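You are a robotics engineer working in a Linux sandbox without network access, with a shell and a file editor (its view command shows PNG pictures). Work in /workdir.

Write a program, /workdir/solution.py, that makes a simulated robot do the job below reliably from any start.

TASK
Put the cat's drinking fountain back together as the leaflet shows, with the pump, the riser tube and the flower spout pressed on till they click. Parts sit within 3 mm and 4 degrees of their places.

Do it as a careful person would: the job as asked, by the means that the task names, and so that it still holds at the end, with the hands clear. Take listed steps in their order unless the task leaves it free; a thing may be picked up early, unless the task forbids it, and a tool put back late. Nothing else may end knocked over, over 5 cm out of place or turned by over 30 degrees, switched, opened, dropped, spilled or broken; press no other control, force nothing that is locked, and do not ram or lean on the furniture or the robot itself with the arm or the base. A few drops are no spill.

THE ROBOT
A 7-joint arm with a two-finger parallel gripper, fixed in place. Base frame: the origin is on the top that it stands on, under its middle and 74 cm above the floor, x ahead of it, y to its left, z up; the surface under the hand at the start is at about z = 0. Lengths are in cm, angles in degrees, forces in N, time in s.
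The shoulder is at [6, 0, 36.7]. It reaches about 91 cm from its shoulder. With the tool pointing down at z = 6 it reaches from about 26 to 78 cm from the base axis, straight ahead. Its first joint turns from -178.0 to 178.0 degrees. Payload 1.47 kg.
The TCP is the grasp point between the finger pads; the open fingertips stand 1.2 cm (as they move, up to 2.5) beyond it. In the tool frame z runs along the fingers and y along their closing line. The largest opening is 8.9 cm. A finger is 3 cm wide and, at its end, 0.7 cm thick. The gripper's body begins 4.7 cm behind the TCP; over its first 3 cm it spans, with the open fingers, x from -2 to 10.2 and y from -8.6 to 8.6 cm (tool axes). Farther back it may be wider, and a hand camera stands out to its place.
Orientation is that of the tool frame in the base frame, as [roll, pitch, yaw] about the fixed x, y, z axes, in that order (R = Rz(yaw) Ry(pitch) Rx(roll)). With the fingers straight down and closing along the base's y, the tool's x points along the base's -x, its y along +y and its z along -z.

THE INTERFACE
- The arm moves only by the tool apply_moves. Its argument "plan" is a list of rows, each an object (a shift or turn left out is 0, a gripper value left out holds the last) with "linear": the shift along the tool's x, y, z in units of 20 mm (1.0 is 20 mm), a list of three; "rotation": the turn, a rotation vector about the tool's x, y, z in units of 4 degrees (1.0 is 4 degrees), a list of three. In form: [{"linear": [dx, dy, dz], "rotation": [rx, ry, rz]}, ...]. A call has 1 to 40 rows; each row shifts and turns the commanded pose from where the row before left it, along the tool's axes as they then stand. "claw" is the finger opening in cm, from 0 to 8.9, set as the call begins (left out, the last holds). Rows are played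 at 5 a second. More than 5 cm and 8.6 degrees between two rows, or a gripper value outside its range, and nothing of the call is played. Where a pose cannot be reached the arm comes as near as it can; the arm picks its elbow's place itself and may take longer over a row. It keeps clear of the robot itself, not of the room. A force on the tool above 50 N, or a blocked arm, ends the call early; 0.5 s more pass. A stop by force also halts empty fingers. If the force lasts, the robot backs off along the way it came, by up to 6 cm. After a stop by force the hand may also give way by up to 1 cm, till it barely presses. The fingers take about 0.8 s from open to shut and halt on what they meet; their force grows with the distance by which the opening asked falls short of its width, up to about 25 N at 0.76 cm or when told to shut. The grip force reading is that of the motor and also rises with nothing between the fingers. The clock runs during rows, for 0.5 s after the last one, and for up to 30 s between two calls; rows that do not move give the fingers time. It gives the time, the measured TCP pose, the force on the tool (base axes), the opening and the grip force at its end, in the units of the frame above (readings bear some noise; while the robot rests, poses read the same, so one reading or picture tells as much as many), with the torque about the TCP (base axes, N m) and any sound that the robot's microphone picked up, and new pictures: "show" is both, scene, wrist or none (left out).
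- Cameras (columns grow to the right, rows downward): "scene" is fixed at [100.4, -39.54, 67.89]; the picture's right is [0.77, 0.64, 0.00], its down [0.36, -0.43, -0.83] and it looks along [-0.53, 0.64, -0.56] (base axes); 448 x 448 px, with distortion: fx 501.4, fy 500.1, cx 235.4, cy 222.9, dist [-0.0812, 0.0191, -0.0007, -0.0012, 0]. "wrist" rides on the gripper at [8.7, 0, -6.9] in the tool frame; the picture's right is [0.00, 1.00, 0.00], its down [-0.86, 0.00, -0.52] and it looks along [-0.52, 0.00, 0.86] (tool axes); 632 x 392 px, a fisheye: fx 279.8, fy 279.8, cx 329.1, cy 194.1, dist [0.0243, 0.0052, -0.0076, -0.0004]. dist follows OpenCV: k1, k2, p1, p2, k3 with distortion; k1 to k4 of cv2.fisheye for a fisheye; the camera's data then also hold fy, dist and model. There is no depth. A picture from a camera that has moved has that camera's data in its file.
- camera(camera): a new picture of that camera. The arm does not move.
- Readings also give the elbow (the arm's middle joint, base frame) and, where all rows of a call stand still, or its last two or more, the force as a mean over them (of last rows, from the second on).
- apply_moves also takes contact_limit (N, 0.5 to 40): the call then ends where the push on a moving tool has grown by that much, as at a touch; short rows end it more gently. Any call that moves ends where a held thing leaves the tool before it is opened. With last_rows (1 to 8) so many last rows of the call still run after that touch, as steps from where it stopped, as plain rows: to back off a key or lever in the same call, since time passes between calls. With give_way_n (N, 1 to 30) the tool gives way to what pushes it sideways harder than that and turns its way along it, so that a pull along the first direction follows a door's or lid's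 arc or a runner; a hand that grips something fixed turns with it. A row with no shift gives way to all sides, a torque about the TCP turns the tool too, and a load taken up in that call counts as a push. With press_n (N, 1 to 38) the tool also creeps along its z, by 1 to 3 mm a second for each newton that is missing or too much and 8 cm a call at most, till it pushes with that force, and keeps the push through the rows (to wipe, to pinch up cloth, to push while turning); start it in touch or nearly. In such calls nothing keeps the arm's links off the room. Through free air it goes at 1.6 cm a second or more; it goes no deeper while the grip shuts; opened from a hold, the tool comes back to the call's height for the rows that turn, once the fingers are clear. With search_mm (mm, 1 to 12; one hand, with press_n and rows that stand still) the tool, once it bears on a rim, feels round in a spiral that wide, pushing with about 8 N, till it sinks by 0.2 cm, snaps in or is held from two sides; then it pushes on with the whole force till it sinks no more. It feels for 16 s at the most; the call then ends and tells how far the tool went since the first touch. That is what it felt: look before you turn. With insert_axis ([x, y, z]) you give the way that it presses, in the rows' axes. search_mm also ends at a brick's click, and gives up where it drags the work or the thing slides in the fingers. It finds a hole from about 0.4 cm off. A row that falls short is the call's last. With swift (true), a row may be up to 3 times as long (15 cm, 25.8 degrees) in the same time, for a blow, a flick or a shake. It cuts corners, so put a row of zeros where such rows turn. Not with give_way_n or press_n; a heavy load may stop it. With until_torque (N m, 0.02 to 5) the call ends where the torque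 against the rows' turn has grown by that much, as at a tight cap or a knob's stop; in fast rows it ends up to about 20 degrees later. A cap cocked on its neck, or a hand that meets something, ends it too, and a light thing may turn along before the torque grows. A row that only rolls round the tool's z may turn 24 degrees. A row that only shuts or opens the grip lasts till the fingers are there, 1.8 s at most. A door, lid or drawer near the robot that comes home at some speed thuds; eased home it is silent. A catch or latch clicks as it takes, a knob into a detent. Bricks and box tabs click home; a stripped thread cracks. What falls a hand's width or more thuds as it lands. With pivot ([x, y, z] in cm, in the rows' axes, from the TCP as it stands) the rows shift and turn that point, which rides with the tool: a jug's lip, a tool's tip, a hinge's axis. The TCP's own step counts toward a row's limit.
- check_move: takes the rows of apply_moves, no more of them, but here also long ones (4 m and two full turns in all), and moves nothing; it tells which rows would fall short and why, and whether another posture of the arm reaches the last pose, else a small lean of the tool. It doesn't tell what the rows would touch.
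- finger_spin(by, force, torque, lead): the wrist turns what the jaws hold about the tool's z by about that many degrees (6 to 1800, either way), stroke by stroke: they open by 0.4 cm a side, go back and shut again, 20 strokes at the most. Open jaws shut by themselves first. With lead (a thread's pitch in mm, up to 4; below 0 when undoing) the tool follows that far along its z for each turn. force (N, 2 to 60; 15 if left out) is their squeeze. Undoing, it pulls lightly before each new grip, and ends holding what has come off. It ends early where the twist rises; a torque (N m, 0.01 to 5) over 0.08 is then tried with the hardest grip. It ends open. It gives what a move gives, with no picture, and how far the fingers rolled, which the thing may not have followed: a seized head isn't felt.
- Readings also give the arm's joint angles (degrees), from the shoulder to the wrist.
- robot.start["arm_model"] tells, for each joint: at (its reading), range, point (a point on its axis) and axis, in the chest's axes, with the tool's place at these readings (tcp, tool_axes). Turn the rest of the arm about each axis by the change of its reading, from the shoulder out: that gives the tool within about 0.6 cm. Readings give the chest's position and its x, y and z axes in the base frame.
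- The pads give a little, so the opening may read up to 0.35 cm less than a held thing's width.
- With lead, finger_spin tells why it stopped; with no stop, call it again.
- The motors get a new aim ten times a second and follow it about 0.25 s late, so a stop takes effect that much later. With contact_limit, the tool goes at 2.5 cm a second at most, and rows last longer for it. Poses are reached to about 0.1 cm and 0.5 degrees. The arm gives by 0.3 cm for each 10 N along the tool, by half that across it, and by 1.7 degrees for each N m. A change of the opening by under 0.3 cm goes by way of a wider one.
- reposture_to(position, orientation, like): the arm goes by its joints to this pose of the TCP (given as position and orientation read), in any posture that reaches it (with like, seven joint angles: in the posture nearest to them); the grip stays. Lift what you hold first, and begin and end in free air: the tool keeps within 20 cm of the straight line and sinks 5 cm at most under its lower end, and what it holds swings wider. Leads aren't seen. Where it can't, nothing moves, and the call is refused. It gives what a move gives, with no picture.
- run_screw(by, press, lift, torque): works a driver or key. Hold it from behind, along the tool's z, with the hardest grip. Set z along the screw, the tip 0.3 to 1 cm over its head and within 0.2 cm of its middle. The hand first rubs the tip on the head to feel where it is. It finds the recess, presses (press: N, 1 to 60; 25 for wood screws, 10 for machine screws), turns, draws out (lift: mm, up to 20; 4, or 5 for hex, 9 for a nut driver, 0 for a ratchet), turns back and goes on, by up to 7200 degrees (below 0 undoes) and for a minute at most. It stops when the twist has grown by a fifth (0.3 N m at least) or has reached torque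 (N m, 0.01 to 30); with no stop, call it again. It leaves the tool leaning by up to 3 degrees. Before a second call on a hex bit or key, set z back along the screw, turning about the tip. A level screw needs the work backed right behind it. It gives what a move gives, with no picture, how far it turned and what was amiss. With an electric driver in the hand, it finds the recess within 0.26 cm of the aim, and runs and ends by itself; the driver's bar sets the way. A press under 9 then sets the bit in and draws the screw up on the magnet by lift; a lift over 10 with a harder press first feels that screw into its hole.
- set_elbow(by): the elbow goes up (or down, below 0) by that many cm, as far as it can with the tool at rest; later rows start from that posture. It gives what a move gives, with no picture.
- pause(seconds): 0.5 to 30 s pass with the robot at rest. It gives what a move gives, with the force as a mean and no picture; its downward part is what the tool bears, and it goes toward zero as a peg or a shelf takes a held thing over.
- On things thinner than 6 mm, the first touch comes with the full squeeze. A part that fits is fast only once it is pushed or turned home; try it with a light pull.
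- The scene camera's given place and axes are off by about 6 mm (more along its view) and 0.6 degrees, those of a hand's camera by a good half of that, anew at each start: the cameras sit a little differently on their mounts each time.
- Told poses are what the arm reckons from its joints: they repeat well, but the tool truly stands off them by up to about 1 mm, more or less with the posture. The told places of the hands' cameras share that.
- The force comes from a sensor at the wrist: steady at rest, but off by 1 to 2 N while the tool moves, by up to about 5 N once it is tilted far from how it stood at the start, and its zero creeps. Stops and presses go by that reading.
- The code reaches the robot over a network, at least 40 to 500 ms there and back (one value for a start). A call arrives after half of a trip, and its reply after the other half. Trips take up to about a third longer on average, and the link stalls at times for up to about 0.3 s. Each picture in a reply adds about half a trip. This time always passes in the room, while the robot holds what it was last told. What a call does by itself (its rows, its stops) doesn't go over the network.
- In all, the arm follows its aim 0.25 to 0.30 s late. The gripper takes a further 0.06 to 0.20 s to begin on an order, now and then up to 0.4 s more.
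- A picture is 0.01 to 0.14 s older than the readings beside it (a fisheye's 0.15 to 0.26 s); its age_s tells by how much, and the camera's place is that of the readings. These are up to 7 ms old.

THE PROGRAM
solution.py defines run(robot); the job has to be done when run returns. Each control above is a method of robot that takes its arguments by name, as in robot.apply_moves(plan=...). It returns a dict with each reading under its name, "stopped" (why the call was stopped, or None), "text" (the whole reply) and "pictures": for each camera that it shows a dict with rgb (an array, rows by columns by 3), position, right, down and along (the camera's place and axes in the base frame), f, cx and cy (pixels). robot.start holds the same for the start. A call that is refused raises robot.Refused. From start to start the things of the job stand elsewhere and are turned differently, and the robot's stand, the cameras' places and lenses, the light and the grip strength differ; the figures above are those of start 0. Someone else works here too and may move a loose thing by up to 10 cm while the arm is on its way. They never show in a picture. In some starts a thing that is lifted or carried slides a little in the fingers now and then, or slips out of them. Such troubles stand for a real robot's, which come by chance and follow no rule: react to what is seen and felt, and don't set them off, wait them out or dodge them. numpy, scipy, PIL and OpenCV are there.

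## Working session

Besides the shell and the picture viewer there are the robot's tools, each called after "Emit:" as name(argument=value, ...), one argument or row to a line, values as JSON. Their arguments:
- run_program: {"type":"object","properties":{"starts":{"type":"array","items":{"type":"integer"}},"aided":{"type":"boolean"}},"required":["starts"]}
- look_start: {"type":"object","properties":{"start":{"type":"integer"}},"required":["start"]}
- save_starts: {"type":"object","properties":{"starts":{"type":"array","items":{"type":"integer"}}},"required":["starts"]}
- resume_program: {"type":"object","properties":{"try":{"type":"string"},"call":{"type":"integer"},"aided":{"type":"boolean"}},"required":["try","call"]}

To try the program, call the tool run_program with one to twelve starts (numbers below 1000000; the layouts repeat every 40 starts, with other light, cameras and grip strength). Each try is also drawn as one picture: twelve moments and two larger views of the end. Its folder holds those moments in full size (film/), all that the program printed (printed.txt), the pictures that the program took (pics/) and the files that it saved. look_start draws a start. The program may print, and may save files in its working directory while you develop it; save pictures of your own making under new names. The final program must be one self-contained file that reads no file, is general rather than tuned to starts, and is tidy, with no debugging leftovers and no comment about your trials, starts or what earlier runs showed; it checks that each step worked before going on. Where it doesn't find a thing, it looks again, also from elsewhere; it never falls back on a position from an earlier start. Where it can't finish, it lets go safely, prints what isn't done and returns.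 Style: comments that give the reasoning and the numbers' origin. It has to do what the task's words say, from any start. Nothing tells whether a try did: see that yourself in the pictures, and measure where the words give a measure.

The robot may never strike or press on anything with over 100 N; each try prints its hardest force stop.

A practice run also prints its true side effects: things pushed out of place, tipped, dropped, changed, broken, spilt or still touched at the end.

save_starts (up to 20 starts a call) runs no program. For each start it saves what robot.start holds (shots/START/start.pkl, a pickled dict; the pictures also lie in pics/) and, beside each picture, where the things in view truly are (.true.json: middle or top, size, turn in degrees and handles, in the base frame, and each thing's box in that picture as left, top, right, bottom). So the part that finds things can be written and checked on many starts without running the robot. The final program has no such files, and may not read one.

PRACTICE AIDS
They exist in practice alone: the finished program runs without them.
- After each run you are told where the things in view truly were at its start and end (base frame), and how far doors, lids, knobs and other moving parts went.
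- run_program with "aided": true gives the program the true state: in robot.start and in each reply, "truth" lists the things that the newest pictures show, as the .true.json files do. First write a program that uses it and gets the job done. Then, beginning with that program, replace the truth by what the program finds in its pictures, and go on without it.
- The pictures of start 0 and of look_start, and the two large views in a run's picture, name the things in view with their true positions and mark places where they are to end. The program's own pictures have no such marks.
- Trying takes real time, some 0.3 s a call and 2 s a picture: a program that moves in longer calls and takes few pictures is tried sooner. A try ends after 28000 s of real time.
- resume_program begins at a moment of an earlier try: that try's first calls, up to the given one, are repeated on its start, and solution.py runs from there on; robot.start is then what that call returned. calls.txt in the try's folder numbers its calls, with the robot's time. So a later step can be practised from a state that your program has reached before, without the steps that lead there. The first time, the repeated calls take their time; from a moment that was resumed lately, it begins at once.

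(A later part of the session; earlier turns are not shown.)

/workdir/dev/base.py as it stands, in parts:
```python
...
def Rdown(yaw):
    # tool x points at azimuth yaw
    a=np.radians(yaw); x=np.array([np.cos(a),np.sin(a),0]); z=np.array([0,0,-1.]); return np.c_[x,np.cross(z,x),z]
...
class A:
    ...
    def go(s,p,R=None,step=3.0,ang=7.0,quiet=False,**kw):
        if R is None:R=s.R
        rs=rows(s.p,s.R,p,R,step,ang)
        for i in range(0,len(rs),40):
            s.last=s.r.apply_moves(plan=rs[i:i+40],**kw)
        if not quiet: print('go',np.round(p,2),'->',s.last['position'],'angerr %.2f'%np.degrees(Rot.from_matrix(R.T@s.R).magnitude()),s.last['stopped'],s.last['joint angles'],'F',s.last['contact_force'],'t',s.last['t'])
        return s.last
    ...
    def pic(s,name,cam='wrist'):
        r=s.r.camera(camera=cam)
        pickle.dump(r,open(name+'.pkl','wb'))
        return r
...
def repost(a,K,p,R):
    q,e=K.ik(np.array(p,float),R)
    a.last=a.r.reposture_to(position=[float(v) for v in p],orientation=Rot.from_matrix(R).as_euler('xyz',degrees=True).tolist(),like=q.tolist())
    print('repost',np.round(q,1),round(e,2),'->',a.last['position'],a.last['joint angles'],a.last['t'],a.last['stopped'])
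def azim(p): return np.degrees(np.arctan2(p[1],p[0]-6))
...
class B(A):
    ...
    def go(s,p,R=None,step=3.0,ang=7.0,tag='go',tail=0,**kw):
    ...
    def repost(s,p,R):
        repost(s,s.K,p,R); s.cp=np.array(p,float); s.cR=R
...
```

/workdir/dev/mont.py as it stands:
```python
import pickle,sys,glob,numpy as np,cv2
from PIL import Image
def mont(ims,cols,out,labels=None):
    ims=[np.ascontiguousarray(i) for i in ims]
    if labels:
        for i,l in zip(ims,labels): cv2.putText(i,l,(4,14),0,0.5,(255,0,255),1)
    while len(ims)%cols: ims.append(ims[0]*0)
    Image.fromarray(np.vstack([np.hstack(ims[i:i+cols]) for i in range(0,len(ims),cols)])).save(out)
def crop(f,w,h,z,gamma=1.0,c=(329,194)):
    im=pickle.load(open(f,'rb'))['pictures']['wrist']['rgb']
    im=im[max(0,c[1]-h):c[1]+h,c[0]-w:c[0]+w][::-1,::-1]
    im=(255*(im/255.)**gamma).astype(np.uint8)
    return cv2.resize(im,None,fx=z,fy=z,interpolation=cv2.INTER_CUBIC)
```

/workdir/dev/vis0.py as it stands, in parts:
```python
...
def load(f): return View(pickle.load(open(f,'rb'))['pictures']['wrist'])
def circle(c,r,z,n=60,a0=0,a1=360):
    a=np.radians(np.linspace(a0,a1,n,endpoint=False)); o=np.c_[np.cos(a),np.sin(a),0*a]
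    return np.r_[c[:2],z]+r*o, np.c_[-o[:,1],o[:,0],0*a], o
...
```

View /workdir/view/a.png

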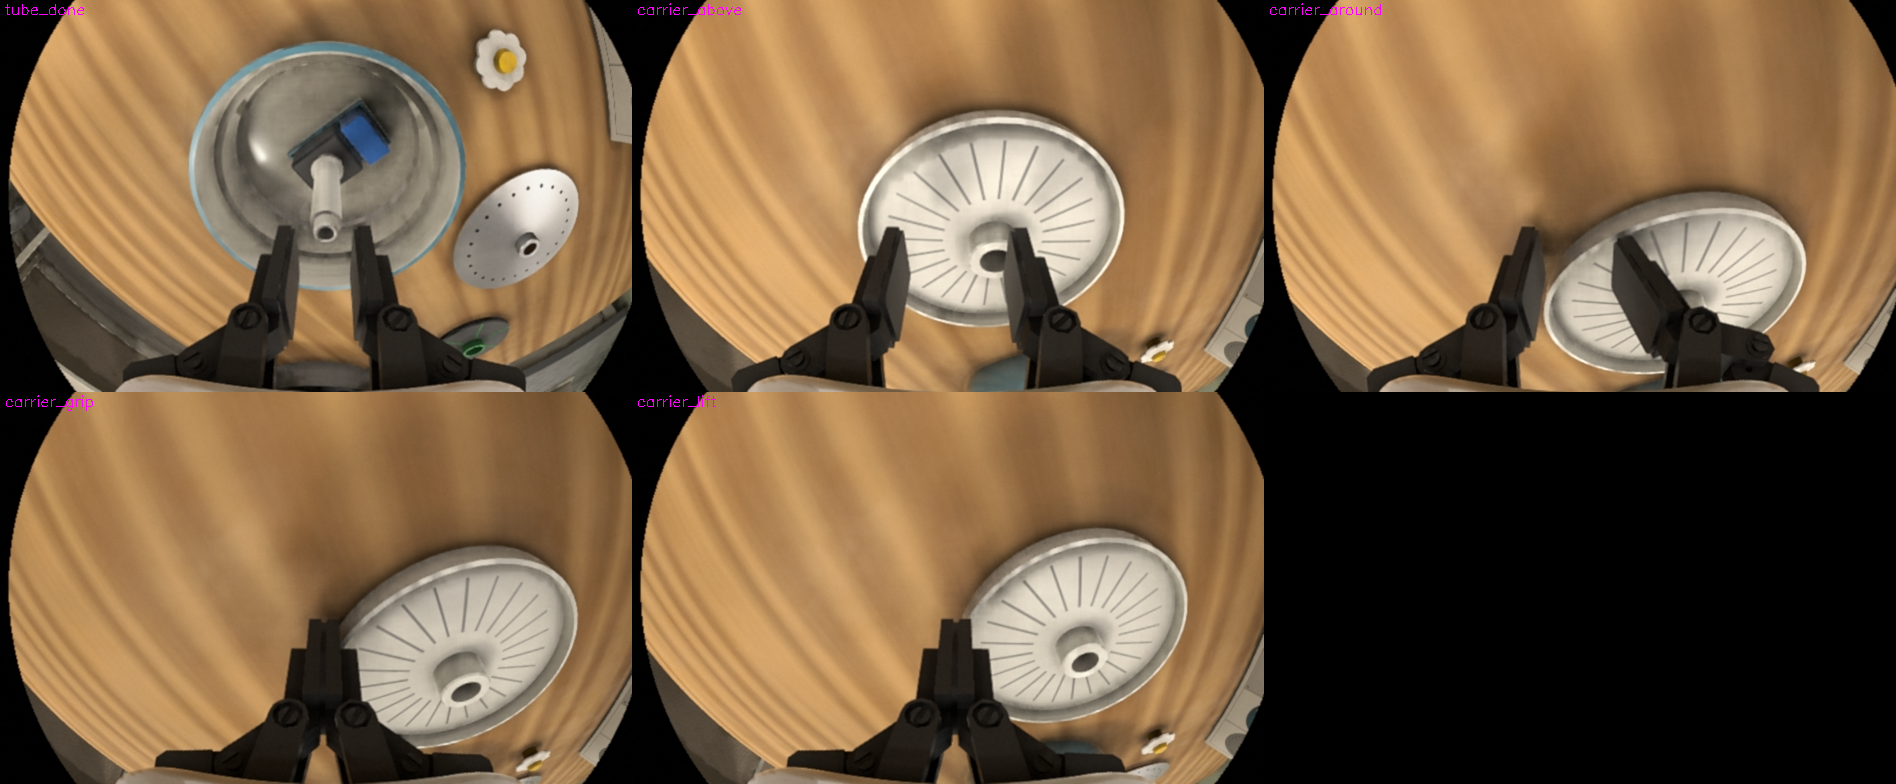

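```bash
cd /workdir; python3 - <<'E'
import sys;sys.path.insert(0,'/workdir/dev')
from mont import *
def proj(p,P):
    q=(np.array(P,float)-p['position'])@np.c_[p['right'],p['down'],p['along']]; x=q[:,:2]/q[:,2:]; r2=(x*x).sum(1,keepdims=True); k=p['dist']
    return x*(1+k[0]*r2+k[1]*r2*r2)*[p['f'],p['fy']]+[p['cx'],p['cy']]
ims=[];L=[]
for s in (1,28,39,29,33,4):
    p=pickle.load(open(f'shots/{s}/start.pkl','rb'))['pictures']['scene']
    im=cv2.resize((255*(p['rgb']/255.)**.7).astype(np.uint8),None,fx=1.5,fy=1.5,interpolation=cv2.INTER_CUBIC)
    for z,col in((10,(255,0,0)),):
        c=[(15,15,z),(15,-15,z),(-15,-15,z),(-15,15,z)]
        for i in range(4):
            for u in proj(p,np.linspace(c[i],c[(i+1)%4],16)): cv2.circle(im,tuple(int(a) for a in u*1.5),1,col,-1)
    ims.append(im);L.append(str(s))
mont(ims,3,'view/a.png',L)
E
```

```text
(no output)
```

View /workdir/view/a.png

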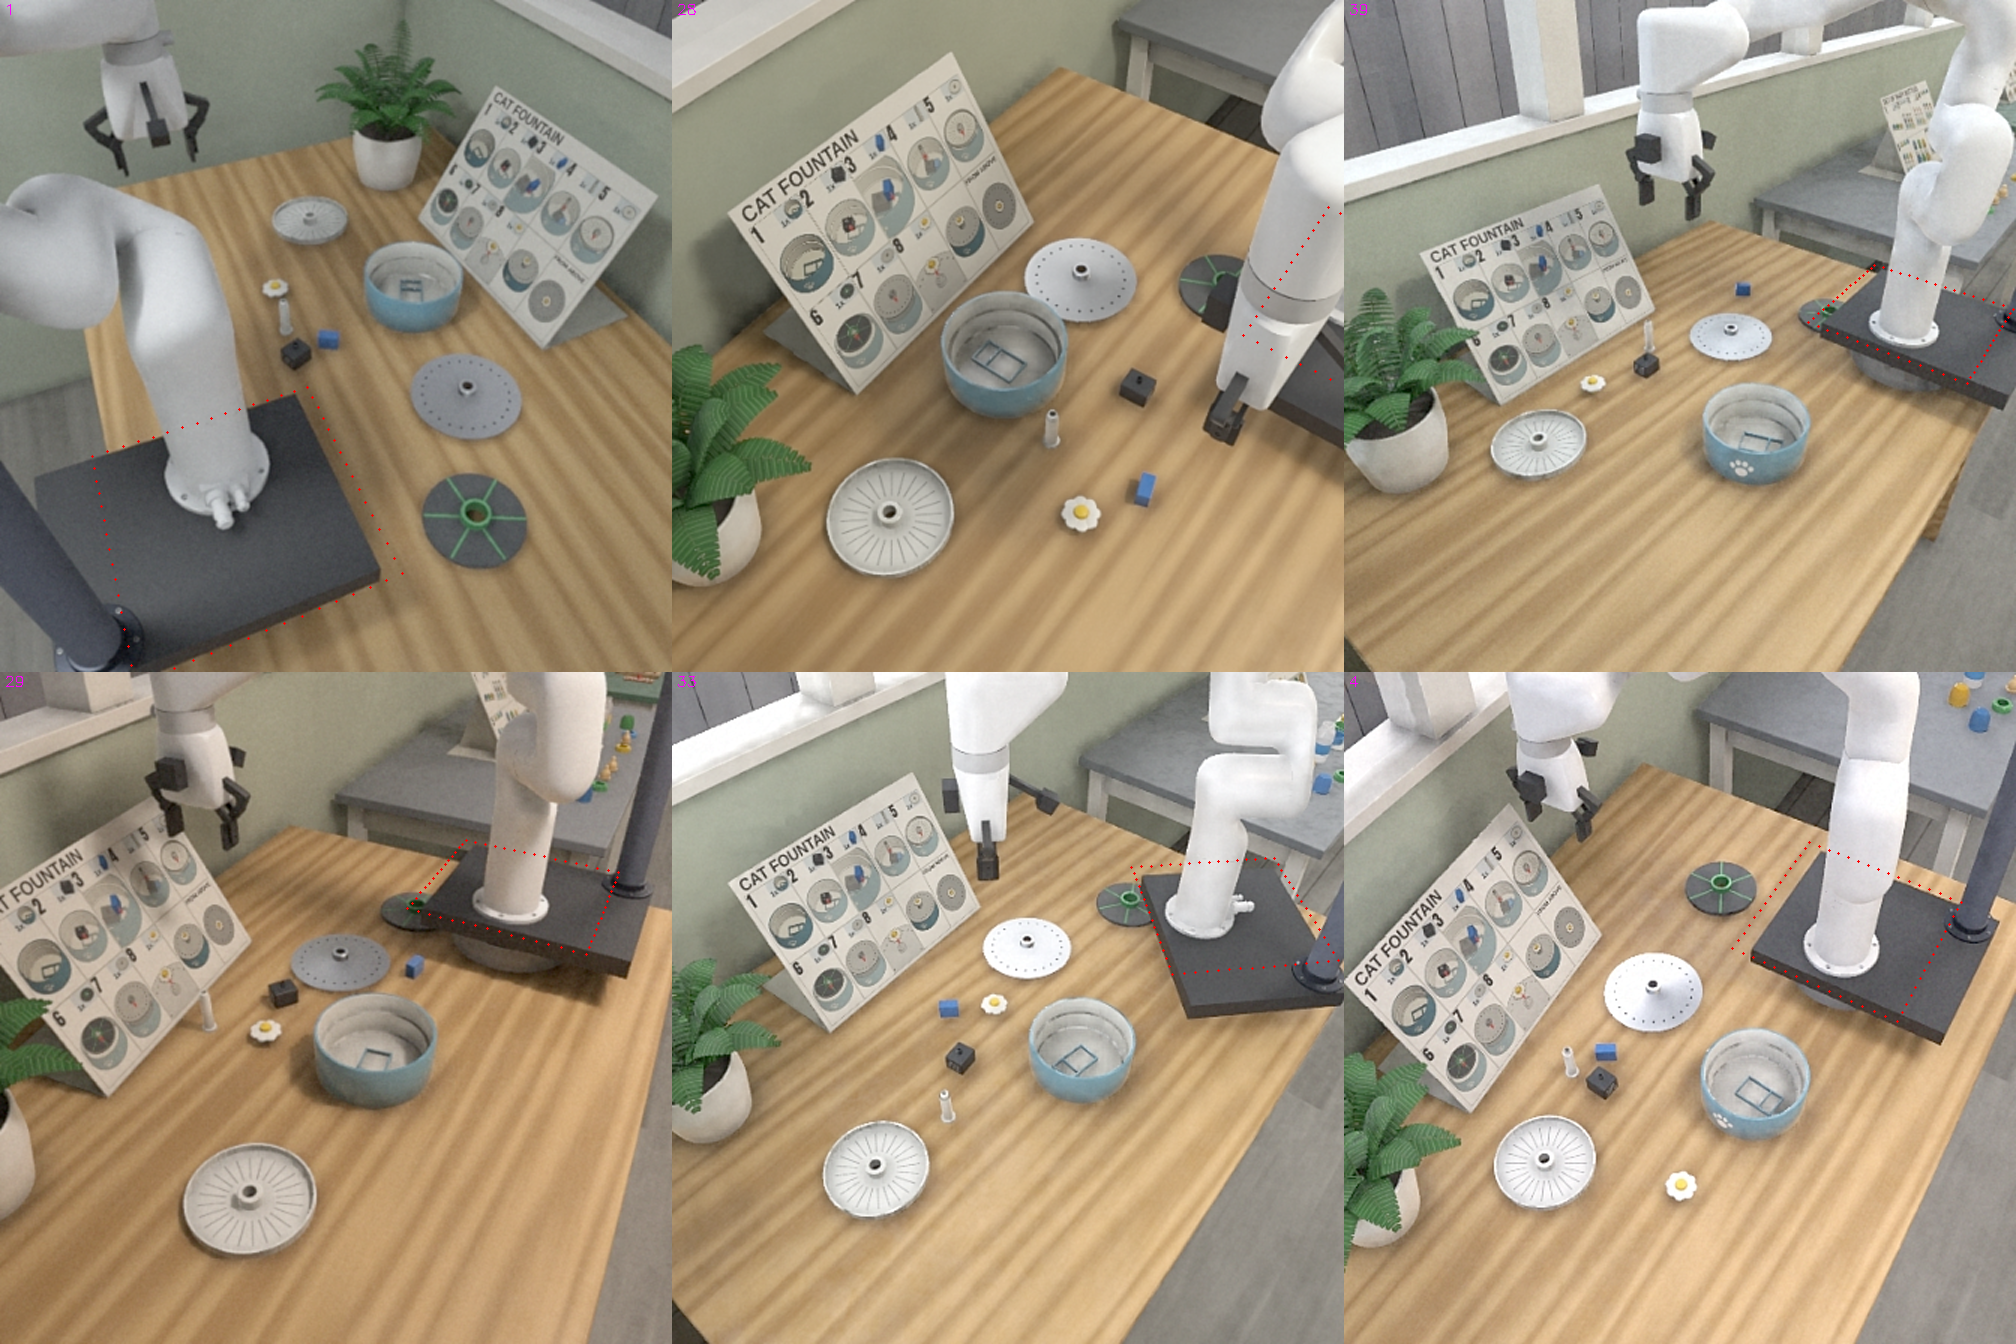

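```bash
cd /workdir; python3 - <<'E'
import pickle,numpy as np
def ray(p,uv):
    x=(np.array(uv,float)/1.5-[p['cx'],p['cy']])/[p['f'],p['fy']]; k=p['dist']; y=x.copy()
    for i in range(10): r2=y@y; y=x/(1+k[0]*r2+k[1]*r2*r2)
    return np.c_[p['right'],p['down'],p['along']]@np.r_[y,1]
for s,pts in ((1,[(292,393),(377,568),(37,478)]),(4,[(407,278),(597,353),(466,181)]),(33,[(1139-672,877-672),(1189-672,1003-672),(1275-672,870-672)]),(39,[(1821-1344,325),(2003-1344,390),(1873-1344,261)])):
    p=pickle.load(open(f'shots/{s}/start.pkl','rb'))['pictures']['scene']
    print(s,[np.round(p['position']+ray(p,u)*(10-p['position'][2])/ray(p,u)[2],1) for u in pts])
d=pickle.load(open('shots/33/start.pkl','rb'));p=d['pictures']['scene'];t=np.array(d['position'])
for n,u in dict(tip=(987,878),camlow=(1048,812),camout=(1060,797),camtop=(1047,787),boxlow=(943,812),boxtop=(941,780),bodylowL=(971,842),bodylowR=(1003,842),flL=(953,760),flR=(1008,760)).items():
    r=ray(p,(u[0]-672,u[1]-672)); q=p['position']+r*(t[1]-p['position'][1])/r[1]; print(n,np.round(-(q-t),1))
E
cat dev/base.py > solution.py; cat >> solution.py <<'E'
def run(robot):
    a=B(robot)
    T={t['name'].split()[-1]:t for t in robot.start['truth']}
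    b=np.array(T['basin']['centre'][:2]); az=azim(b)
    a.go(np.r_[a.cp[:2],36])
    a.repost(np.r_[b,34],Rdown(az-135))
    for i,y in enumerate((-135,-45,45,135)):
        a.go(np.r_[b,34],Rdown(az+y),ang=8,tail=1); a.pic('high%d'%i)
    a.pic('scene','scene')
    for i,y in enumerate((135,45,-45,-135)):
        a.go(np.r_[b,15],Rdown(az+y),ang=8,tail=1); a.pic('low%d'%i)
    print(a.last['joint angles'])
E
```

```text
1 [array([ 14.9, -12.6,  10. ]), array([-13.2, -12.7,  10. ]), array([14.4, 22.1, 10. ])]
4 [array([ 13.7, -12.2,  10. ]), array([12.1, 21.3, 10. ]), array([-12.5, -13.8,  10. ])]
33 [array([ 14.3, -11.8,  10. ]), array([14.1, 21.5, 10. ]), array([-13.6, -11.2,  10. ])]
39 [array([ 14.2, -12.8,  10. ]), array([12.9, 20.3, 10. ]), array([-16.6, -16.2,  10. ])]
tip [ 0.3 -0.   5.1]
camlow [ 9.6 -0.  -5.9]
camout [11.2 -0.  -8.3]
camtop [  9.3  -0.  -10. ]
boxlow [-5.4 -0.  -7.1]
boxtop [ -5.3  -0.  -12. ]
bodylowL [-1.8 -0.  -1.7]
bodylowR [ 2.9 -0.  -1.3]
flL [ -3.4  -0.  -14.8]
flR [  3.9  -0.  -14.3]
```

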